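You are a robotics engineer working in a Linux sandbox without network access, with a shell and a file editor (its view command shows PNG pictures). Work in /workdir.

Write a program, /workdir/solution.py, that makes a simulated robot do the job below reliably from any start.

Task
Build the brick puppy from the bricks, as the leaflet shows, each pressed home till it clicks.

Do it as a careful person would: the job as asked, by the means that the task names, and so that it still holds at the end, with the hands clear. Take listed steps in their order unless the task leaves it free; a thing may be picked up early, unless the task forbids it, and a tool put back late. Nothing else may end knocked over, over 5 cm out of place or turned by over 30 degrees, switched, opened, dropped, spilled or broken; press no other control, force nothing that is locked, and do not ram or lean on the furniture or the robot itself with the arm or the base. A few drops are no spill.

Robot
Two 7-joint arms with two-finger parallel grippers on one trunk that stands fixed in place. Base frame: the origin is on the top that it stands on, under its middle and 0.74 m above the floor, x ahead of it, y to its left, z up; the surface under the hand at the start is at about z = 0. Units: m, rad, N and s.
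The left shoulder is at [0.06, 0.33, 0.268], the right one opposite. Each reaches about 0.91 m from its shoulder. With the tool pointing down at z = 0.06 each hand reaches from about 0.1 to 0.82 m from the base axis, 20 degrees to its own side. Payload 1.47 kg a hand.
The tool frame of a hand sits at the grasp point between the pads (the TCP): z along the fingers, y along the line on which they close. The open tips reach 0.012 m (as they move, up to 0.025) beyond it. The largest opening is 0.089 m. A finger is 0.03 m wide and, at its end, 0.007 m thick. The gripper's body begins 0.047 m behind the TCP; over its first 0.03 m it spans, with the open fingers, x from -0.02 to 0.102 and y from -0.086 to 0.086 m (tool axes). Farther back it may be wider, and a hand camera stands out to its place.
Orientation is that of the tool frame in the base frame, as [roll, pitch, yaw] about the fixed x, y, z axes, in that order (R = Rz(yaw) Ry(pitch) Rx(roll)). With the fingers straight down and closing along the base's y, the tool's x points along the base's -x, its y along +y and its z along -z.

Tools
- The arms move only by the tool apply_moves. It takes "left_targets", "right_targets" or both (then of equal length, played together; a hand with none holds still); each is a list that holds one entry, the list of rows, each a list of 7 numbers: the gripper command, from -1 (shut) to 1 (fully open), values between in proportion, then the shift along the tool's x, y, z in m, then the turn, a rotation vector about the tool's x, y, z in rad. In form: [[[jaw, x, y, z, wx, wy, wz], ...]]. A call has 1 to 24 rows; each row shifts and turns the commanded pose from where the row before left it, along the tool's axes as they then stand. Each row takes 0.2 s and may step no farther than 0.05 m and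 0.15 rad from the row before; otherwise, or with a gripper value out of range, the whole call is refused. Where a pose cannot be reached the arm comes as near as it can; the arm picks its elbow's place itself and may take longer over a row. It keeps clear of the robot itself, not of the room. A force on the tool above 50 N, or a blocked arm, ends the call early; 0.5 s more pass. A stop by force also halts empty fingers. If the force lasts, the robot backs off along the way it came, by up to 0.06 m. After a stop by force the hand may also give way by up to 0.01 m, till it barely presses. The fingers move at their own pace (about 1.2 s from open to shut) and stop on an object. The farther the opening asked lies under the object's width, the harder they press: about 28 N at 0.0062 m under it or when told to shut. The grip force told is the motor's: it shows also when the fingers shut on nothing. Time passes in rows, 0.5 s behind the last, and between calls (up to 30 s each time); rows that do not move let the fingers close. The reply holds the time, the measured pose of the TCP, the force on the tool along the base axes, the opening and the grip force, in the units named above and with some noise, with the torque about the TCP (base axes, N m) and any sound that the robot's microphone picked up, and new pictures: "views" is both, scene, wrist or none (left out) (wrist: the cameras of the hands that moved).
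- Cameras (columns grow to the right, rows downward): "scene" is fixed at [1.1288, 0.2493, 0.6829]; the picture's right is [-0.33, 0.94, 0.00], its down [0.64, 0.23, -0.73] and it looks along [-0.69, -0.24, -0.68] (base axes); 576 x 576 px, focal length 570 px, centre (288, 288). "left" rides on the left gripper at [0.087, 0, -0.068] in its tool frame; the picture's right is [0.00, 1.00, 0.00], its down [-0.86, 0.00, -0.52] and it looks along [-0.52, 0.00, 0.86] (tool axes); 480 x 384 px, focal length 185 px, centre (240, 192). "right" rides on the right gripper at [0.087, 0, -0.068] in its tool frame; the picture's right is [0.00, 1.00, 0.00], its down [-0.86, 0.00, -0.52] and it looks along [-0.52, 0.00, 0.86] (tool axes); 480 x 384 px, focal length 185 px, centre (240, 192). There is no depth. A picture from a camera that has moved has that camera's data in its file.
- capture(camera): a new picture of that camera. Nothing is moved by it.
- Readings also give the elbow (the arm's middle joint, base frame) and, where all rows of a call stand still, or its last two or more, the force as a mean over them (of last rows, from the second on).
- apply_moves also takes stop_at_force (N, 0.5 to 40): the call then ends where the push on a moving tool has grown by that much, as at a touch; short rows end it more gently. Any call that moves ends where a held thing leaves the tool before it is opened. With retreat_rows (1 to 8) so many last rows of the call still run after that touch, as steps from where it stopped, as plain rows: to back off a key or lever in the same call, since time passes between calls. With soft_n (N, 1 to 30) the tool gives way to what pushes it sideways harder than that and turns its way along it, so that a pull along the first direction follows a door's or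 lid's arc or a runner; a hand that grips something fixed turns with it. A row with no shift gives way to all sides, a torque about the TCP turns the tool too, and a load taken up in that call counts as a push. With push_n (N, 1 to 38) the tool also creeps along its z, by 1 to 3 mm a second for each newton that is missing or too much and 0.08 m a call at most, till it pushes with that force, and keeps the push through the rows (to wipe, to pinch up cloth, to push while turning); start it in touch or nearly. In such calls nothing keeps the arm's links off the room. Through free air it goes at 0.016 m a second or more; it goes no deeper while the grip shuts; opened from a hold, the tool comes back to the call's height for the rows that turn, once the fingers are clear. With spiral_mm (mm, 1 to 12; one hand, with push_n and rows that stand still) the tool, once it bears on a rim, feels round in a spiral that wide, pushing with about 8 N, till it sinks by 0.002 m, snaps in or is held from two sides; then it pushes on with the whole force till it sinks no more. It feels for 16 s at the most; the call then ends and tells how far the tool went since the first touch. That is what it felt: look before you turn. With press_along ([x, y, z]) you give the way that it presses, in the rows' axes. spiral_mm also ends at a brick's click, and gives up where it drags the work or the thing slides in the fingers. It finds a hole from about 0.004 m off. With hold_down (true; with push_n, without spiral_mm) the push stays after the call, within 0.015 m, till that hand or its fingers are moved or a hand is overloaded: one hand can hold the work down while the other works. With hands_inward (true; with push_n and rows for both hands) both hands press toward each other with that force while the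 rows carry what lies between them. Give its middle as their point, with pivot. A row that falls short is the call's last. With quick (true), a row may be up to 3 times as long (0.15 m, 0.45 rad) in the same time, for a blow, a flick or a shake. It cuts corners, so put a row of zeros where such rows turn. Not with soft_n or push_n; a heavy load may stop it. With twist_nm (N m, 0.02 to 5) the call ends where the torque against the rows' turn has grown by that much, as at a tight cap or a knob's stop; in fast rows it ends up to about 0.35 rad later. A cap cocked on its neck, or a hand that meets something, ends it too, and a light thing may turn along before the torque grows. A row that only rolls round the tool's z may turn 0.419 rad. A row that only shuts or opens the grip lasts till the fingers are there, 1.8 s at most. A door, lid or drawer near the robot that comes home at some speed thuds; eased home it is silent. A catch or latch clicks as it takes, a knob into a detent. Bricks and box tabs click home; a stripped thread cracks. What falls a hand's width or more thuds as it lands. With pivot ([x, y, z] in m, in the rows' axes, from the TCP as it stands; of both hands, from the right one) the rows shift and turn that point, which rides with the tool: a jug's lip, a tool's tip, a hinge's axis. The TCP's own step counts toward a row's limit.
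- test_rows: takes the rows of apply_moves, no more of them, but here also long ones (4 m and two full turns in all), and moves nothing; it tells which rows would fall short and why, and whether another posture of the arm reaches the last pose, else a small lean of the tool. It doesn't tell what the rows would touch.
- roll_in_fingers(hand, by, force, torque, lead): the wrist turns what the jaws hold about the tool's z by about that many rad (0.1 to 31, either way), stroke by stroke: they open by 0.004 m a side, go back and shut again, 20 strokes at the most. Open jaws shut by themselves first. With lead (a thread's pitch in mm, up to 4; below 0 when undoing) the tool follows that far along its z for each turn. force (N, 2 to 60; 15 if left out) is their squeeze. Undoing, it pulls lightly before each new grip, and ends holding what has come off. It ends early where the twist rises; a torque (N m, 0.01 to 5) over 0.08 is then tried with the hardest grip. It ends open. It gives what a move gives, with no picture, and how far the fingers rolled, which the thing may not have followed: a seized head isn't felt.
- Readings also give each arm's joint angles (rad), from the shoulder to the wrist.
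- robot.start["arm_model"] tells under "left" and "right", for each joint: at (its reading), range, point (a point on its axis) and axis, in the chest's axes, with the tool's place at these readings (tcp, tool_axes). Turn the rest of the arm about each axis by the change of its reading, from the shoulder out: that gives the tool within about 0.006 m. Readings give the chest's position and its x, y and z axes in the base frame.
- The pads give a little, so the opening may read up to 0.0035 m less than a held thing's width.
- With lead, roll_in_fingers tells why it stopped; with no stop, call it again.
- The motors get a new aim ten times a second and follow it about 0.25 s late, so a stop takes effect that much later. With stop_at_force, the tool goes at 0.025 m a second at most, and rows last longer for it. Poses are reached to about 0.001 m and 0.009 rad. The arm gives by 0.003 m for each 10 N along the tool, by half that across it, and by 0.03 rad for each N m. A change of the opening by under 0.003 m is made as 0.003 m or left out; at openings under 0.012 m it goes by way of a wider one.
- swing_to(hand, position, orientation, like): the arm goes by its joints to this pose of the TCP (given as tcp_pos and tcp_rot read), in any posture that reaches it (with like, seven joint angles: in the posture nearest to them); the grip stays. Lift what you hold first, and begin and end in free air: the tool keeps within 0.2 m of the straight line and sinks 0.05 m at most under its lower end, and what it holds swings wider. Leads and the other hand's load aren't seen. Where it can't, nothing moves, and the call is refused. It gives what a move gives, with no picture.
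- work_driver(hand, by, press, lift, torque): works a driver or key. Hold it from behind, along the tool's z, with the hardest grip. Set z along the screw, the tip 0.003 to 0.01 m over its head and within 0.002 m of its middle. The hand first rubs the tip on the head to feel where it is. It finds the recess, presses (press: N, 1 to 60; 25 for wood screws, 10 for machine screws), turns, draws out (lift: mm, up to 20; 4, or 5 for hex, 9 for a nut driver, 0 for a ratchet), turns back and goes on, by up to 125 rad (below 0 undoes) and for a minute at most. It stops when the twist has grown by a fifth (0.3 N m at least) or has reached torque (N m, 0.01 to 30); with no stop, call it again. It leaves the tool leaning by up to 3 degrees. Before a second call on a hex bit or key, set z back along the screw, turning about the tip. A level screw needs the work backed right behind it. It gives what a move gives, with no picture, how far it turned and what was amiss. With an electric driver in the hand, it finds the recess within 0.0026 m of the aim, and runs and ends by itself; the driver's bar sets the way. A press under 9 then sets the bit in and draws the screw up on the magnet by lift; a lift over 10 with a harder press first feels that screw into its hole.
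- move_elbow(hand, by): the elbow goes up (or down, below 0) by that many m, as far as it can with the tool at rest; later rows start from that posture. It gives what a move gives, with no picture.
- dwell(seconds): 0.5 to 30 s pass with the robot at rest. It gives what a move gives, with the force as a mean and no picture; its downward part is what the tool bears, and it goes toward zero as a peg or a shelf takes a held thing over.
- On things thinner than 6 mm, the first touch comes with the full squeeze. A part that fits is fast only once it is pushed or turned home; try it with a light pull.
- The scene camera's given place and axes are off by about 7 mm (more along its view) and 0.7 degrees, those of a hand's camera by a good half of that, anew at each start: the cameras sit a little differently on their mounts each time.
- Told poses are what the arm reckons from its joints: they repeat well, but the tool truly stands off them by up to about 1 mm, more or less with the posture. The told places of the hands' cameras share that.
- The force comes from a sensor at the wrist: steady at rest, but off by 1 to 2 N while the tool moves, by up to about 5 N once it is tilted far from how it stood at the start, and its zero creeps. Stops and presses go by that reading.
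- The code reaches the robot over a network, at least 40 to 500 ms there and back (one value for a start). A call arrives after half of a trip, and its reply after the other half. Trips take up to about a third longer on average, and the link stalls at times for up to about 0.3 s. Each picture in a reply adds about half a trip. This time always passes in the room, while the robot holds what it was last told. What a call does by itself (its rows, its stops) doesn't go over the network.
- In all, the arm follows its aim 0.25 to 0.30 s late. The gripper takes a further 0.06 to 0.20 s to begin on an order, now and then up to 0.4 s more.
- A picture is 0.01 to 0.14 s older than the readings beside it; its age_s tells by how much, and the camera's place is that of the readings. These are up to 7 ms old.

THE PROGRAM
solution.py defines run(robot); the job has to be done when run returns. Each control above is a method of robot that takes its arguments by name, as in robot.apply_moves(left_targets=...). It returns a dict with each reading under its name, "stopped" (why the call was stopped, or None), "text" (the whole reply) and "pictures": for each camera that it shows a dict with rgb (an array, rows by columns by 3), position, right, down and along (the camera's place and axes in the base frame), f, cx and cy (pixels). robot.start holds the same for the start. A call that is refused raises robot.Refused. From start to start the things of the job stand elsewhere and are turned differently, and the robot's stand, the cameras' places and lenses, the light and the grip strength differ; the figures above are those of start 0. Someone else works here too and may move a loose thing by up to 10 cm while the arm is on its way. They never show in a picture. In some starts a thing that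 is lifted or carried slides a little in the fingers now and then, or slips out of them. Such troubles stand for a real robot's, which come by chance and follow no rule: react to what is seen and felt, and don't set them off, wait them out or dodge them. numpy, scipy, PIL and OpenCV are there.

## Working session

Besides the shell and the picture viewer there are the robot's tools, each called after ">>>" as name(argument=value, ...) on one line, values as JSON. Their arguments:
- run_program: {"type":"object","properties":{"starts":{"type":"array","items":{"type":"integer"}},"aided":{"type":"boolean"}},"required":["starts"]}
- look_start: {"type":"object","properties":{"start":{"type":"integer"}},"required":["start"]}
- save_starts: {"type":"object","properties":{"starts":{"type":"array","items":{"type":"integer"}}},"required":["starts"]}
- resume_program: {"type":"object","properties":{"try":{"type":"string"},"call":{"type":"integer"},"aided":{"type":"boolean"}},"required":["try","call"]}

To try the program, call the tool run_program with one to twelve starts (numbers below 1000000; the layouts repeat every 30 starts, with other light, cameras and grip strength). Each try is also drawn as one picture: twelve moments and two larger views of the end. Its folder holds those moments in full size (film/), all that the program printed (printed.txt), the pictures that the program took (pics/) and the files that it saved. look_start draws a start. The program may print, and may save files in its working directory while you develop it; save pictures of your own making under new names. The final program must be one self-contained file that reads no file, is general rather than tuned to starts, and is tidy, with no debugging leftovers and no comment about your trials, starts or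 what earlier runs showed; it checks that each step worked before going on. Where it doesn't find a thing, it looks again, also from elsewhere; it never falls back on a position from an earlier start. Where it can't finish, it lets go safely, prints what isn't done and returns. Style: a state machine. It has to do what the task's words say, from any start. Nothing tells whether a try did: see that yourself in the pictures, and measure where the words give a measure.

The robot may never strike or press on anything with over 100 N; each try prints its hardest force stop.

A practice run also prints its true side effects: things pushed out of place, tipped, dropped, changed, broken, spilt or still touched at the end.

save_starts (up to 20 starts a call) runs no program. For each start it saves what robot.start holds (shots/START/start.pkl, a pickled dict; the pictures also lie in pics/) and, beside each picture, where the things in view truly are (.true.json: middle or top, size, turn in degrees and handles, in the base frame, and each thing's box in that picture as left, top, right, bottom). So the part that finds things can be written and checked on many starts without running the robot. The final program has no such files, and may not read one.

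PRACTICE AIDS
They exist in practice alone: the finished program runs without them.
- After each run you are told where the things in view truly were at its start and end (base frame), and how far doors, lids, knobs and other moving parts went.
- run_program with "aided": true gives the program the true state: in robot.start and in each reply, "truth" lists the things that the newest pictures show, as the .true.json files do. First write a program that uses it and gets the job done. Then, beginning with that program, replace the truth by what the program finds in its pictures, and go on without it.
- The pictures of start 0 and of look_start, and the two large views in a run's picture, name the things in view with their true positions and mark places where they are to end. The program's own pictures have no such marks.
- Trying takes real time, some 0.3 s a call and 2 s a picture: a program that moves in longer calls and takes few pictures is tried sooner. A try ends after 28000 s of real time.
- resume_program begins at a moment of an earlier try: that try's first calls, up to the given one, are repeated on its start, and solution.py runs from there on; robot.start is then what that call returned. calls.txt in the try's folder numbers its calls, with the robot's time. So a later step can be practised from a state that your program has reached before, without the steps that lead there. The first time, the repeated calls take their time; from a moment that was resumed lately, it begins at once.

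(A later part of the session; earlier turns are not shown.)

```bash
cd /workdir && cat src/f_plan.py
```

```text
# ----------------------------------------------------------------------------------------------
# Choosing grips and ways
# ----------------------------------------------------------------------------------------------

LOOK_HEIGHT = 0.07          # over a grasp
CARRY_HEIGHT = 0.045        # over a place
LOOSE_HEIGHT = 0.026        # that loose parts may have
JAW_MARGIN = 0.014
LEANS = np.array([0, .25, -.25, .5, -.45, -.6, .7, .85, 1.0, 1.12])
SKEWS = (0, .15, -.15, .3, -.3, .45, -.45)
HEADINGS = np.arange(8) * np.pi / 4


def tip_height(part):
    """How far over the part's underside the finger tips stand: over the studs round it, if they can."""
    return {COLLAR: 0.0015, TILE: 0.0025}.get(part, 0.008)


def tip_depth(opening, lean):
    """How far under the TCP the lowest corner of the fingers is."""
    return tip_reach(opening) * np.cos(lean) + FINGER_HALF_WIDTH * abs(np.sin(lean))


def grasp(part, frame, heading, lean=0.0, roll=0.0, higher=0.0):
    """The tool pose that takes a part where it lies, and the part's width between the pads."""
    axes = rot(2, heading) @ rot(0, roll)
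    rotation, up = axes @ tool_rotation(0, lean), axes[:, 2]
    corners = apply(frame, part.corners)
    width = np.ptp(corners @ rotation[:, 1])
    pad = np.array([-FINGER_HALF_WIDTH * np.clip(lean / 0.7, -1, 1), 0, tip_reach(width)])
    position = apply(frame, part.middle) - rotation @ pad
    height = (corners @ up).min() + tip_height(part) + higher + tip_depth(width, lean)
    return pose(position + (height - position @ up) * up, rotation), width


def building_grips(step):
    """The poses of the part in the tool frame with which it can be pressed on."""
    headings = (0, np.pi) if step.part.top == 'slope' else (0,)
    return [inverse(shifted(grasp(step.part, np.eye(4), heading)[0], step.grip_shift * X))
            for heading in headings]


def righting(grip):
    """The lean of the tool that holds a part, so gripped, most nearly upright, and its tilt then."""
    up = grip[:3, 2]
    leans = np.r_[np.arctan2(up[0], -up[2]), -np.pi, np.pi].clip(LEANS.min(), LEANS.max())
    tilts = np.arccos((up[0] * np.sin(leans) - up[2] * np.cos(leans)).clip(-1, 1))
    return leans[tilts.argmin()], tilts.min()


def cheapest(choices):
    return min(filter(None, choices), key=lambda choice: choice.cost, default=None)


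@dataclass(eq=False)
class Plan:
    """How a piece is taken. With a stopover it is only set down there, to be gripped anew."""
    piece: Piece
    pick: Reach
    grip: np.ndarray        # the piece's pose in the tool frame
    width: float
    cost: float
    lean: float = 0.0
    stopover: Reach = None


class Planner:
    """Finds grips, places and ways for the arms in the world as it is known."""

    def __init__(self, arms, world):
        self.arms, self.world = arms, world
        self.shunned = []

    def shun(self, reach, times=2):
        """Notes a failure at this pose. After two, the pose is passed over."""
        self.shunned += [(reach.arm, reach.goal)] * times

    def other(self, arm):
        return self.arms[arm is self.arms[0]]

    def _reaches(self, space, goals, height):
        """Like Space.reaches; far postures cost more, and poses that have failed are passed over."""
        found = space.reaches(goals, height)
        for i, reach in enumerate(found):
            if reach:
                failures = sum(arm is space.arm and apart(tool, reach.goal) < 0.02 and
                               norm(turn_between(tool, reach.goal)) < 0.2 for arm, tool in self.shunned)
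                reach.cost += 0.3 * norm((reach.joints - space.arm.joints) * JOINT_WEIGHTS) + 2 * failures
                found[i] = reach if failures < 2 else None
        return found

    def _among_pieces(self, arm, width, piece, squeeze):
        """The space for taking this piece; its loose neighbours may be nudged by squeeze."""
        stray = piece is self.world.stray
        boxes = [other.part.box(other.pose) for other in self.world.pieces
                 if other is not piece and apart(other.pose, piece.pose) < 0.25]
        boxes = [(frame, half - squeeze) for frame, half in boxes]
        boxes += [(frame, half - stray * squeeze / 2) for frame, half in self.world.obstacle_boxes(but=piece)]
        return Space(arm, self.world.room, tool_balls(min(width + JAW_MARGIN, WIDEST)), boxes,
                     -0.003 if stray else -np.inf)

    def put(self, arm, step, grip, plate_shift=(0, 0, 0)):
        """The best way to bring the part, so gripped, to its place in the puppy."""
        plate = shifted(self.world.plate, plate_shift)
        turns = (0,) if step.part.top == 'slope' else (0, np.pi)
        goals = [plate @ step.place @ flat(0, 0, turn) @ inverse(grip) for turn in turns]
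        found = self._reaches(Space(arm, self.world.room, tool_balls(2 * PITCH + JAW_MARGIN)),
                              goals, CARRY_HEIGHT)
        for reach in filter(None, found):
            reach.cost += 8 * apart(reach.goal @ CAMERA_MOUNT, plate)
        return cheapest(found)

    def buildable(self, plate_shift=(0, 0, 0)):
        """Whether the places still to fill are all in reach."""
        return all(any(self.put(arm, step, grip, plate_shift)
                       for arm in self.arms for grip in building_grips(step))
                   for step in LEAFLET_STEPS[len(self.world.built):])

    def plate_drag(self):
        """A pose with the shut fingers just over the plate, and a shift that brings it into reach."""
        world = self.world

        def crowding(shift):
            frame, half = BASE.box(shifted(world.plate, shift))
            return sum(max(0.0, 0.06 - box_gap(piece.pose[:3, 3], frame, half)) for piece in world.pieces)

        shifts = [rot(2, heading) @ X * length for heading in HEADINGS for length in (0.045, 0.07, 0.1, 0.14)]
        spots = [(x, y, BASE.full_height + tip_reach(0) + 0.008) for x in (-0.08, 0, 0.08) for y in (-0.04, 0, 0.04)]
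        goals = [pose(spot, tool_rotation(heading)) for spot in apply(world.plate, spots) for heading in HEADINGS]
        for shift in sorted(shifts, key=lambda shift: norm(shift) + 3 * crowding(shift)):
            corners = apply(shifted(world.plate, shift), BASE.corners)
            if not (world.room.on_table(corners, 0.02).all() and leaflet_gap(corners, world.room.leaflet).min() > 0.03
                    and self.buildable(0.6 * shift) and self.buildable(shift)):
                continue
            touches = []
            for arm in self.arms:
                starts = self._reaches(Space(arm, world.room, tool_balls(0), world.obstacle_boxes()),
                                       goals, world.structure_height() + 0.02)
                ends = Space(arm, world.room, tool_balls(0)).reaches([shifted(g, shift) for g in goals], 0.0)
                touches += [start for start, end in zip(starts, ends)
                            if start and end and abs(start.joints - end.joints).max() < 1]
            if touches:
                return min(touches, key=lambda touch: touch.cost + 30 * apart(touch.goal, world.plate)), shift
        return None, None

    def direct(self, piece, step, squeeze=0.0):
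        """The best plan that takes the piece straight to its place."""
        if piece is self.world.stray:
            return None
        plans = []
        for arm in self.arms:
            space = self._among_pieces(arm, 2 * PITCH, piece, squeeze)
            for grip in building_grips(step):
                goals = [frame @ inverse(grip) for frame in piece.part.alike(piece.pose)]
                pick = cheapest(self._reaches(space, goals, LOOK_HEIGHT))
                put = pick and self.put(arm, step, grip)
                if put:
                    plans.append(Plan(piece, pick, grip, 2 * PITCH, pick.cost + put.cost))
        return cheapest(plans)

    def _leaning_picks(self, piece, squeeze):
        """Ways to take a piece with a leaning hand, each with the lean that sets it down best."""
        axes = [sign * axis for axis in piece.pose[:3, :3].T if abs(axis[2]) < 0.6 for sign in (1, -1)]
        heights = piece.part.height * np.array((0, 0.2, 0.4) if piece is self.world.stray else (0,))
        for arm, closing, skew, higher in product(self.arms, axes, SKEWS, heights):
            heading, roll = np.arctan2(closing[1], closing[0]) - QUARTER + skew, np.arcsin(closing[2])
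            goals, widths = zip(*(grasp(piece.part, piece.pose, heading, lean, roll, higher) for lean in LEANS))
            if widths[0] > WIDEST - JAW_MARGIN:
                continue
            space = self._among_pieces(arm, widths[0], piece, squeeze)
            for lean, pick in zip(LEANS, self._reaches(space, goals, LOOK_HEIGHT)):
                if pick:
                    grip = inverse(pick.goal) @ piece.pose
                    end, tilt = righting(grip)
                    cost = (pick.cost + 6 * abs(skew) + abs(lean) + abs(end) + 4 * tilt + 15 * widths[0]
                            + 4 * higher / piece.part.height)
                    yield Plan(piece, pick, grip, widths[0], cost, lean), end

    def _free_spots(self, piece):
        """Clear places on the table in easy reach, the best first."""
        world, spots = self.world, GROUND[::6, ::6].reshape(-1, 3)
        spots = spots[world.room.on_table(spots, 0.08)]
        gaps = [norm(spots - other.pose[:3, 3]) - norm(other.part.half) for other in world.pieces
                if other is not piece]
        gaps += [box_gap(spots, *box) for box in world.obstacle_boxes() + world.room.clutter]
        gaps += [leaflet_gap(spots, world.room.leaflet) - 0.04, norm(spots) - 0.15]
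        ranges = np.array([norm(spots - arm.chain.shoulder * [1, 1, 0]) for arm in self.arms])
        gap = np.min(gaps + [ranges.min(0) - 0.2], axis=0)
        cost = (0.5 * norm(spots - piece.pose[:3, 3]) + norm(spots - world.plate[:3, 3])
                + 15 * (0.075 - gap).clip(0) + 5 * (ranges.min(0) - 0.58).clip(0))
        chosen = []
        for i in np.argsort(cost):
            if gap[i] > 0.045 and all(norm(spots[i] - spot) > 0.07 for spot in chosen):
                chosen.append(spots[i])
        return chosen[:20]

    def stopover(self, plan, lean, step):
        """The best way to set the piece down with this lean, where it can be taken anew."""
        arm, part = plan.pick.arm, plan.piece.part
        space = self._among_pieces(arm, plan.width, plan.piece, 0.0)
        for spot in self._free_spots(plan.piece):
            space.boxes = space.boxes + [other.part.box(other.pose) for other in self.world.pieces if
                                         other is not plan.piece and norm(other.pose[:3, 3] - spot) < 0.2]
            goals = []
            for heading in HEADINGS:
                frame = pose(rotation=tool_rotation(heading, lean)) @ plan.grip
                low = min(apply(frame, part.hull)[:, 2].min(), -tip_depth(plan.width, lean) - 0.001)
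                position = np.r_[(spot - apply(frame, part.middle))[:2], -low]
                goals.append(pose(position, tool_rotation(heading, lean)))
            for reach in sorted(filter(None, self._reaches(space, goals, CARRY_HEIGHT)), key=lambda r: r.cost
                                + 0.3 * norm((r.joints - plan.pick.joints) * JOINT_WEIGHTS))[:3]:
                lying = reach.goal @ plan.grip
                if tilt_of(lying) > 0.3 or self.direct(Piece(part, flat(*lying[:2, 3], yaw_of(lying))), step):
                    return reach
        return None

    def relay(self, piece, step, squeeze=0.0):
        """The best plan that brings the piece to a better place, or sets it on its feet."""
        for plan, lean in sorted(self._leaning_picks(piece, squeeze), key=lambda pair: pair[0].cost)[:8]:
            plan.stopover = self.stopover(plan, lean, step)
            if plan.stopover:
                return plan
        return None

    def fetch(self, step):
        """The best plan for any loose piece of the step's kind; a stray comes first."""
        for pieces, squeeze, way in product(([self.world.stray], self.world.pieces), (0.0, 0.006),
                                            (self.direct, self.relay)):
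            plan = cheapest([way(piece, step, squeeze) for piece in pieces if piece and piece.part is step.part])
            if plan:
                return plan
        return None

    def open_space(self, arm, load=None, others=None):
        """The space for travelling, with a load (part, grip) or without."""
        tool = np.vstack([tool_balls(arm.opening)] + ([part_balls(*load)] if load else []))
        floor = max(LOOSE_HEIGHT, self.world.structure_height() * self.world.plate_lost)
        return Space(arm, self.world.room, tool, self.world.obstacle_boxes(), floor, others)

    def viewpoint(self, point, height, arms=None, headings=HEADINGS):
        """The best pose from which a hand's camera looks down at the point."""
        for up, back in ((0, -0.04), (0, 0.02), (0.06, -0.03), (0.06, 0.06), (0.12, 0.14), (0.2, 0.26)):
            goals = [pose(point * [1, 1, 0] + (height + up) * Z - back * rot(2, heading) @ X,
                          tool_rotation(heading)) for heading in headings]
            best = cheapest([reach for arm in arms or self.arms
                             for reach in self._reaches(self.open_space(arm), goals, 0.0)])
            if best:
                return best
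        return None

    def parkings(self, arm, swept):
        """Folded postures of this arm that are clear of the swept balls, the best first."""
        goals = [pose(arm.chain.shoulder + rot(2, bearing) @ (radius, 0, up), tool_rotation(bearing + turn))
                 for bearing in np.arange(-1.8, 1.0, 0.2) * arm.chain.mirror[1]
                 for radius, up in ((0.2, 0.08), (0.26, 0.08), (0.36, 0.08), (0.3, 0.18), (0.42, 0.16))
                 for turn in (np.pi, QUARTER, -QUARTER)]
        found = list(filter(None, self._reaches(self.open_space(arm), goals, 0.0)))
        for reach in found:
            balls = arm.balls(reach.joints[None])[INNER_BALLS:]
            reach.cost += 40 * max(0.0, 0.2 - (ball_gap(balls[:, :3], swept) - balls[:, 3]).min())
        return [reach.joints for reach in sorted(found, key=lambda reach: reach.cost)[:6]]

    def _make_way(self, arm, swept, gap):
        """Parks the arm if it is nearer than this to the swept balls."""
        balls = arm.balls()[INNER_BALLS:]
        if (ball_gap(balls[:, :3], swept) - balls[:, 3]).min() < gap:
            for parking in self.parkings(arm, swept):
                way = self.open_space(arm, others=self.other(arm).balls()).route(arm.joints, parking)
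                if way and all(arm.swing(posture) for posture in way):
                    break

    def travel(self, arm, joints, load=None):
        """Moves the arm to the posture; the other arm makes way first. Tells if it got there."""
        other = self.other(arm)
        for gap in (ARM_GAP + 0.04, 0.25):
            route = self.open_space(arm, load).route(arm.joints, joints)
            if route is None:
                return False
            ends = [arm.joints] + route
            self._make_way(other, arm.balls(np.vstack([np.linspace(a, b, 8) for a, b in zip(ends, route)])), gap)
            route = self.open_space(arm, load, other.balls()).route(arm.joints, joints)
            if route and all(arm.swing(posture) for posture in route):
                return True
            if arm.stopped:
                break
        return False
```

```bash
cd /workdir && cat src/b_motion.py
```

```text
# ----------------------------------------------------------------------------------------------
# The arms: kinematics, shape and moves
# ----------------------------------------------------------------------------------------------

SHOULDER = np.array([0.06, -0.33, 0.268])
UPPER_ARM = np.array([0.0525, 0, 0.293])
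FOREARM = np.array([-0.0775, 0, 0.3425])
WRIST = np.array([-0.076, 0, 0.247])
FLANGE_TO_TOOL = np.diag([-1.0, -1.0, 1.0])
POINTING_DOWN = np.diag([-1.0, 1.0, -1.0])
WIDEST = 0.0888
FINGER_HALF_WIDTH = 0.015
JOINT_WEIGHTS = np.array([1, 1.5, 0.7, 1.2, 0.4, 0.4, 0.15])
TUCKED = np.array([(0, -0.8, 0, 1.8, 0, 2.14, 0), (0, -1.0, 0, 2.2, 0, 1.94, 0)])
WRIST_SWIVELS = np.array([0, .06, -.06, .15, -.15, .3, -.3, .5, -.5, .8, -.8, 1.2, -1.2])

# Balls (x, y, z, radius) that cover links 1 to 6 of the right arm, each in its link's frame.
LINK_BALLS = [np.array(balls) for balls in (
    [(0, -.052, 0, .052)],
    [(0, -.045, .07, .052), (0, -.015, .13, .052), (0, 0, .19, .048)],
    [(.02, 0, .245, .055), (.0525, .045, .293, .052), (.0525, -.045, .293, .052)],
    [(-.05, 0, .07, .065), (-.0775, 0, .14, .048), (-.0775, 0, .21, .048)],
    [(0, .035, -.06, .045), (0, -.035, -.06, .045), (0, .04, 0, .045), (0, -.04, 0, .045)],
    [(-.076, 0, -.005, .05), (-.076, 0, .055, .043)])]
INNER_BALLS = sum(map(len, LINK_BALLS[:2]))
ARM_BALLS = sum(map(len, LINK_BALLS[:4]))
HAND_BALLS = np.array([
    (0, .024, -.073, .03), (0, -.024, -.073, .03), (0, .015, -.11, .037), (0, -.015, -.11, .037),
    (0, 0, -.15, .044), (-.04, 0, -.103, .028), (.092, 0, -.083, .021), (.06, 0, -.105, .013)])


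def tip_reach(opening):
    """How far the finger tips stand beyond the TCP."""
    return np.interp(opening, [0, .016, .032, .045, .06, .075, WIDEST],
                     [.0246, .0252, .0247, .0234, .0211, .0172, .0121])


def tool_balls(opening):
    """Balls that cover the gripper, in the tool frame."""
    tip, inner = tip_reach(opening), opening / 2
    finger = [(x, inner + y, tip - back, r) for x in (-.01, 0, .01)
              for y, back, r in ((.0035, .005, .005), (.006, .018, .007), (.007, .034, .008))]
    finger += [(0, inner + .014, tip - .053, .018), (0, .75 * inner + .04, 1.5 * tip - .088, .013)]
    finger = np.array(finger)
    return np.vstack([HAND_BALLS, finger, finger * [1, -1, 1, 1]])


def tool_rotation(heading, lean=0.0):
    """Fingers down, the camera facing the heading; a positive lean lifts the camera's side."""
    return rot(2, heading) @ POINTING_DOWN @ rot(1, lean)


def turned(rotations, vectors):
    return np.einsum('...ij,...j->...i', rotations, vectors)


class Chain:
    """The kinematics of one arm. The left arm is the mirror image of the right."""

    def __init__(self, hand, limits):
        self.mirror = np.array([1.0, -1.0 if hand == 'left' else 1.0, 1.0])
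        self.shoulder = SHOULDER * self.mirror
        self.limits = np.array(limits)

    def _links(self, q):
        axes, links = np.eye(3), []
        origin = np.broadcast_to(SHOULDER, q.shape[:-1] + (3,))
        for joint in range(6):
            if joint in (3, 4):
                origin = origin + axes @ (UPPER_ARM if joint == 3 else FOREARM)
            axes = axes @ rot(1 if joint % 2 else 2, q[..., joint])
            links.append((axes, origin))
        return links, (axes @ rot(2, q[..., 6]) @ FLANGE_TO_TOOL, origin + axes @ WRIST)

    def tool(self, q):
        axes, origin = self._links(np.asarray(q))[1]
        return pose(origin * self.mirror, axes * np.outer(self.mirror, self.mirror))

    def balls(self, q, carried):
        """Middles (postures, balls, 3) and radii of the arm's balls and those on its tool."""
        links, tool = self._links(q)
        groups = LINK_BALLS + [carried * [*self.mirror, 1]]
        middles = [origin[:, None] + balls[:, :3] @ axes.transpose(0, 2, 1)
                   for (axes, origin), balls in zip(links + [tool], groups)]
        return np.concatenate(middles, axis=1) * self.mirror, np.vstack(groups)[:, 3]

    def postures(self, frames):
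        """Joint angles (poses, choices, 7) that reach the poses, and how awkward each is."""
        frames = np.asarray(frames)
        flange = frames[:, :3, :3] * np.outer(self.mirror, self.mirror) @ FLANGE_TO_TOOL
        reach = frames[:, :3, 3] * self.mirror - SHOULDER
        to_flange = reach - WRIST[2] * flange[:, :, 2]
        level, in_plane = (np.arctan2(np.sum(across * flange[:, :, 0], 1), np.sum(across * flange[:, :, 1], 1))
                           for across in (np.cross(Z, to_flange), np.cross(to_flange, flange[:, :, 2])))
        q7 = np.column_stack([level[:, None] + WRIST_SWIVELS, in_plane[:, None] + WRIST_SWIVELS[:3]])
        wrist_side, shoulder_side = np.repeat([[1, 1, -1, -1], [1, -1, 1, -1]], q7.shape[1], axis=1)
        q7 = np.tile(q7, 4)
        axes6 = flange[:, None] @ rot(2, -q7)
        to_wrist = reach[:, None] - axes6 @ WRIST
        upper, fore = norm(UPPER_ARM), norm(FOREARM)
        bend = (norm(to_wrist) ** 2 - upper ** 2 - fore ** 2) / (2 * upper * fore)
        straight = np.arctan2(UPPER_ARM[0], UPPER_ARM[2]) - np.arctan2(FOREARM[0], FOREARM[2])
        q4 = straight + np.arccos(bend.clip(-1, 1))
        in4 = rot(1, -q4) @ UPPER_ARM + FOREARM
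        in6 = turned(axes6.swapaxes(-1, -2), to_wrist)
        fold = in4[..., 2] / np.hypot(in6[..., 0], in6[..., 2])
        q6 = wrist_side * np.arccos(fold.clip(-1, 1)) - np.arctan2(in6[..., 0], in6[..., 2])
        in5 = turned(rot(1, q6), in6)
        q5 = np.arctan2(0, in4[..., 0]) - np.arctan2(in5[..., 1], in5[..., 0])
        axes3 = axes6 @ rot(1, -q6) @ rot(2, -q5) @ rot(1, -q4)
        q1 = np.arctan2(shoulder_side * axes3[..., 1, 2], shoulder_side * axes3[..., 0, 2])
        q2 = shoulder_side * np.arccos(axes3[..., 2, 2].clip(-1, 1))
        q3 = np.arctan2(shoulder_side * axes3[..., 2, 1], -shoulder_side * axes3[..., 2, 0])
        q = np.stack([q1, q2, q3, q4, wrap(q5), wrap(q6), wrap(q7)], axis=-1)
        room = np.minimum(q - self.limits[:, 0], self.limits[:, 1] - q)
        cost = (0.6 * abs(q3) + 0.3 * abs(q[..., 4]) + 3 * (0.25 - room).clip(0).sum(-1)
                + 2 * (straight + 0.6 - q4).clip(0) + 25 * (-1.2 - q2).clip(0))
        usable = (bend < 0.994) & (abs(fold) < 1 + 1e-9) & (room.min(-1) > 0.04) & (abs(q3) < 1.5)
        return q, np.where(usable, cost, np.inf)


class Arm:
    """One arm: its latest readings and its moves."""

    def __init__(self, robot, hand):
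        self.robot, self.hand = robot, hand
        self.chain = Chain(hand, robot.start['arm_model'][hand]['range'])
        self.jaw, self.clicks = 1.0, 0
        self._read(robot.start)

    def _read(self, reply):
        def reading(name):
            return np.array(reply[f'{self.hand}_{name}'], float)
        self.tool = pose(reading('tcp_pos'), Rotation.from_euler('xyz', reading('tcp_rot')).as_matrix())
        self.joints, self.force = reading('joint angles'), reading('ft_force')
        self.opening = float(reading('grip_width'))
        self.stopped = reply['stopped']
        self.clicks += sum(line.count('click') - line.count('pop')
                           for line in reply['text'].splitlines() if 'heard' in line)

    def _play(self, steps, views='none', **options):
        rows = [[self.jaw, *map(float, step)] for step in steps]
        reply = self.robot.apply_moves(**{f'{self.hand}_targets': [rows]}, views=views, **options)
        self._read(reply)
        return reply

    def _at(self, goal):
        return not self.stopped and norm(self.tool[:3, 3] - goal[:3, 3]) < 0.008

    def picture(self):
        """Comes to rest and takes a picture with the hand's camera."""
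        pictures = self._play(np.zeros((1, 6)), 'wrist').get('pictures') or {}
        return pictures.get(self.hand) or self.robot.capture(camera=self.hand)['pictures'][self.hand]

    def slide(self, goal, stride=0.02, touch=None):
        """Goes straight to the pose; with touch, stops at that force. Tells if it got there."""
        shift, turn = goal[:3, 3] - self.tool[:3, 3], turn_between(self.tool, goal)
        if norm(turn) < 0.009:
            turn = np.zeros(3)
        count = int(np.clip(np.ceil(max(norm(shift) / stride, norm(turn) / 0.1)), 1, 24))
        turns = Rotation.from_rotvec(np.outer(np.arange(count) / count, turn)).as_matrix()
        self._play([np.r_[axes.T @ shift, turn] / count for axes in self.tool[:3, :3] @ turns],
                   **({'stop_at_force': touch} if touch else {}))
        return self._at(goal)

    def shift(self, by, stride=0.02):
        return self.slide(shifted(self.tool, by), stride)

    def rise(self, by):
        """Goes up; where the fingers part from something, the move stops and is taken up again."""
        goal = shifted(self.tool, by * Z)
        return self.slide(goal) or self.slide(goal)

    def wait(self):
        self._play(np.zeros((5, 6)))

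    def settle(self, goal, within):
        """Goes to the pose and trims till the readings agree with it."""
        for attempt in range(8):
            shift, turn = goal[:3, 3] - self.tool[:3, 3], turn_between(self.tool, goal)
            if np.all(abs(shift) < within) and norm(turn) < 0.014:
                break
            gain = 0.7 if attempt else 1.0
            self.slide(shifted(self.tool @ twist(np.r_[0, 0, 0, gain * turn]), gain * shift), 0.01)

    def feel_down(self, depth):
        """Sinks slowly by up to this depth. Tells if it touched something."""
        self.slide(shifted(self.tool, -depth * Z), 0.001, touch=3)
        return bool(self.stopped)

    def swing(self, joints, leg=1.1):
        """Goes to the posture by the joints, in legs that the robot accepts. Tells if it got there."""
        legs = int(norm((joints - self.joints) * JOINT_WEIGHTS) / leg) + 1
        for posture in np.linspace(self.joints, joints, legs + 1)[1:]:
            goal = self.chain.tool(posture)
            try:
                self._read(self.robot.swing_to(
                    hand=self.hand, position=goal[:3, 3].tolist(), like=posture.tolist(),
                    orientation=Rotation.from_matrix(goal[:3, :3]).as_euler('xyz').tolist()))
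            except self.robot.Refused:
                if leg < 0.3 or not self.swing(posture, 0.2):
                    return False
            if not self._at(goal):
                return False
        return True

    def raise_elbow(self):
        try:
            self._read(self.robot.move_elbow(hand=self.hand, by=0.05))
        except self.robot.Refused:
            pass

    def set_jaws(self, opening):
        jaw = float(np.clip(2 * opening / WIDEST - 1, -1, 1))
        if abs(jaw - self.jaw) > 0.02:
            self.jaw = jaw
            self._play(np.zeros((2, 6)))

    def press(self, force, done):
        """Presses down till done() or this force, and eases off. Gives the least height reached.

        The arm gives outward under a load, so the aim is drawn in, lest the plate be dragged.
        """
        start, rest, aim = self.tool[:3, 3], self.force, np.zeros(3)
        outward = (start - self.chain.shoulder) * [1, 1, 0]
        lowest = start[2]
        for _ in range(14):
            load = self.force - rest
            if done() or load[2] > force:
                break
            down = np.clip(0.0005 * (force - load[2]), 0.001, 0.003)
            step = -down * (Z + 0.3 * outward / norm(outward)) + 0.0003 * load * [1, 1, 0]
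            self.shift(step, 0.0012)
            aim += step
            lowest = min(lowest, self.tool[2, 3])
        self.shift(self.tool[:3, 3] - start - aim, 0.002)
        return lowest

    def balls(self, postures=None):
        """Balls (x, y, z, radius) that cover the arm as it stands, or in these postures."""
        postures = self.joints[None] if postures is None else postures
        middles, radii = self.chain.balls(postures, tool_balls(self.opening))
        return np.column_stack([middles.reshape(-1, 3), np.tile(radii, len(postures))])


# ----------------------------------------------------------------------------------------------
# Planning round the things in the room
# ----------------------------------------------------------------------------------------------

# The robot's fixed parts: boxes (pose, half sizes) and rods (end, end, radius).
POLE_BRACKET = (pose((-0.018, 0, 0.075)), np.array([0.083, 0.028, 0.015]))
POLE_RODS = [((0, 0, -0.02), (0, 0, 0.02), 0.05), ((0, 0, 0.08), (-0.2, 0, 0.85), 0.025)]
COLUMN_RADIUS = 0.05
FLANGE_RADIUS = 0.064
TRAVEL_GAP = 0.02
RANDOM = np.random.default_rng(0)
# The robot refuses to come nearer than this to its columns, its other arm and that arm's shoulder.
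COLUMN_GAP, ARM_GAP, SHOULDER_GAP = 0.018, 0.09, 0.14


def box_gap(points, frame, half):
    beyond = abs((points - frame[:3, 3]) @ frame[:3, :3]) - half
    return norm(beyond.clip(0)) + beyond.max(-1).clip(max=0)


def rod_gap(points, start, end, radius):
    along = np.subtract(end, start)
    share = ((points - start) @ along / (along @ along)).clip(0, 1)
    return norm(points - start - share[..., None] * along) - radius


def ball_gap(points, balls):
    return (cdist(points.reshape(-1, 3), balls[:, :3]) - balls[:, 3]).min(-1).reshape(points.shape[:-1])


def leaflet_gap(points, frame):
    x, y, z = np.moveaxis(apply(inverse(frame), points), -1, 0)
    back, up = LEAFLET_TOP / norm(LEAFLET_TOP)
    across = np.max([z * back - y * up, z - LEAFLET_TOP[1], y - LEAFLET_DEPTH], axis=0)
    beyond = np.stack([abs(x) - LEAFLET_HALF_WIDTH, across], axis=-1)
    return norm(beyond.clip(0)) + beyond.max(-1).clip(max=0)


def column_rods(shoulder):
    foot = shoulder * [1, 1, 0]
    return [(foot, shoulder, COLUMN_RADIUS), (foot - 0.01 * Z, foot, FLANGE_RADIUS),
            (foot + (-0.04, 0, 0.04), foot + (-0.085, 0, 0.04), 0.025)]


def part_balls(part, grip):
    """Balls that cover a held part, in the tool frame."""
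    xs = np.linspace(-1, 1, round(part.half[0] / 0.008)) * (part.half[0] - 0.008)
    middles = [(x, y, part.height / 2) for x in xs for y in (-0.008, 0.008)]
    return np.column_stack([apply(grip, middles), np.full(len(middles), 0.012)])


@dataclass(eq=False)
class Reach:
    """A tool pose for an arm, with the pose that it is approached from and the posture there."""
    arm: Arm
    goal: np.ndarray
    hover: np.ndarray
    joints: np.ndarray
    cost: float


class Space:
    """The room as one arm meets it.

    tool: the balls on its tool; boxes: things that its hand keeps off; floor: the height that its
    fingers and their load keep over; others: balls that stand for the other arm.
    """

    def __init__(self, arm, room, tool, boxes=(), floor=-np.inf, others=None):
        self.arm, self.chain, self.room, self.tool = arm, arm.chain, room, tool
        self.boxes, self.floor, self.others = [*boxes, *room.clutter, POLE_BRACKET], floor, others
        self.far_shoulder = arm.chain.shoulder * [1, -1, 1]

    def gaps(self, q):
        """The least gap to anything, for each posture."""
        middles, radii = self.chain.balls(q, self.tool)
        gap = middles[..., 2] - np.where(radii > 0.0125, max(self.floor, 0), self.floor)
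        for normal, offset in self.room.walls:
            gap = np.minimum(gap, offset - middles[..., :2] @ normal)
        if self.room.leaflet is not None:
            gap = np.minimum(gap, leaflet_gap(middles, self.room.leaflet) - 0.006)
        for rod in POLE_RODS:
            gap = np.minimum(gap, rod_gap(middles, *rod))
        gap = np.minimum(gap, norm(middles - self.far_shoulder) - SHOULDER_GAP)
        if self.others is not None:
            gap = np.minimum(gap, ball_gap(middles, self.others) - ARM_GAP)
        outer = middles[:, ARM_BALLS:]
        near = [rod_gap(outer, *rod) - COLUMN_GAP
                for rod in column_rods(self.chain.shoulder) + column_rods(self.far_shoulder)]
        near += [box_gap(outer, *box) for box in self.boxes]
        near += [norm(outer - middles[:, i, None]) - radii[i] + 0.01 for i in range(INNER_BALLS)]
        gap[:, ARM_BALLS:] = np.minimum(gap[:, ARM_BALLS:], np.min(near, axis=0))
        return (gap - radii).min(-1)

    def reaches(self, goals, height, least=0.003):
        """For each goal the best way to reach it from so high over it, or None."""
        hovers = [shifted(goal, height * Z) for goal in goals]
        (at_goal, goal_cost), (at_hover, hover_cost) = map(self.chain.postures, (goals, hovers))
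        change = abs(at_goal[:, :, None] - at_hover[:, None]).max(-1)
        pairing = np.where(change < 0.7, hover_cost[:, None] + 2 * change, np.inf)
        at_hover = np.take_along_axis(at_hover, pairing.argmin(-1)[..., None], axis=1)
        cost = (goal_cost + pairing.min(-1)) / 2
        found = [None] * len(goals)
        ranked = np.argsort(cost, axis=1)
        for choices in (ranked[:, :1], ranked[:, 1:7]):
            pairs = [(i, j) for i, row in enumerate(choices) for j in row if np.isfinite(cost[i, j])
                     and (found[i] is None or found[i].cost > cost[i, j] + 0.3)]
            if not pairs:
                continue
            low, high = at_goal[tuple(zip(*pairs))], at_hover[tuple(zip(*pairs))]
            gaps = self.gaps(np.vstack([low, (2 * low + high) / 3, (low + 2 * high) / 3, high]))
            for (i, j), gap in zip(pairs, gaps.reshape(4, -1).T):
                total = cost[i, j] + 80 * max(0.0, least + 0.012 - gap.min())
                if gap.min() > least and gap[3] > 0.008 and (found[i] is None or total < found[i].cost):
                    found[i] = Reach(self.arm, goals[i], hovers[i], at_hover[i, j], total)
        return found

    def _waypoints(self, start, goal, count):
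        """Postures to pass through: the ends lifted or tucked, and some times count random ones."""
        points = [posture + np.r_[a[0], np.zeros(5), b[6]]
                  for posture in TUCKED for a in (start, goal) for b in (start, goal)]
        for end in (start, goal):
            tool = self.chain.tool(end)
            inward = (self.chain.shoulder - tool[:3, 3]) * [1, 1, 0]
            shifts = np.vstack([np.outer((0.04, 0.09, 0.16, 0.26), Z),
                                RANDOM.uniform((-0.08, -0.08, 0), (0.08, 0.08, 0.3), (count, 3))
                                + RANDOM.uniform(-0.1, 0.4, (count, 1)) * inward])
            q, cost = self.chain.postures([shifted(tool, shift) for shift in shifts])
            cost = 0.3 * cost + abs(q - end).sum(-1)
            points += [choices[c.argmin()] for choices, c in zip(q, cost) if np.isfinite(c.min())]
        mixed = np.array(points)[RANDOM.integers(len(points), size=count)]
        for joint in (0, 6):
            share = RANDOM.uniform(-0.4, 1.4, count).clip(0, 1)
            mixed[:, joint] = start[joint] + share * (goal[joint] - start[joint])
        noise = RANDOM.normal(size=(count, 7)) * [0.3, 0.25, 0.2, 0.3, 0, 0.1, 0.4]
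        noise[:, 5] -= noise[:, 1] + noise[:, 3]
        limits = self.chain.limits
        return np.vstack(points + [mixed, (mixed + noise).clip(limits[:, 0] + 0.1, limits[:, 1] - 0.1)])

    def route(self, start, goal):
        """Postures that lead from start to goal in straight moves of the joints, or None."""
        ends = self.gaps(np.array([start, goal]))

        def margin(q):
            away = norm((q[:, None] - [start, goal]) * JOINT_WEIGHTS)
            eased = ends - 0.003 + 0.02 * (away - 0.1).clip(0)
            return np.minimum(eased.min(-1), max(min(TRAVEL_GAP, ends.max()), 0.008))

        def passable(a, b):
            q = np.linspace(a, b, int(norm((b - a) * JOINT_WEIGHTS) / 0.025) + 3)
            return all(np.all(self.gaps(part) >= margin(part)) for part in (q[2::5], q))

        if passable(start, goal):
            return [goal]
        nodes, known = np.array([start, goal]), {(0, 1): False}
        for count in (0, 4, 8, 12):
            more = self._waypoints(start, goal, count)
            more = more[(self.gaps(more) > margin(more)) & (cdist(more, nodes).min(1) > 0.01)]
            nodes = np.vstack([nodes, more])
            lengths = cdist(nodes * JOINT_WEIGHTS, nodes * JOINT_WEIGHTS) + 0.15
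            for i, j in known:
                if not known[i, j]:
                    lengths[i, j] = lengths[j, i] = np.inf
            while True:
                before = dijkstra(lengths, indices=0, return_predecessors=True)[1]
                path = [1]
                while path[0] > 0:
                    path.insert(0, before[path[0]])
                if path[0] < 0:
                    break
                legs = list(zip(path, path[1:]))
                for i, j in [legs[0], legs[-1]] + legs[1:-1]:
                    if (i, j) not in known:
                        known[i, j] = passable(nodes[i], nodes[j])
                    if not known[i, j]:
                        lengths[i, j] = lengths[j, i] = np.inf
                        break
                else:
                    return list(nodes[path[1:]])
        return None
```

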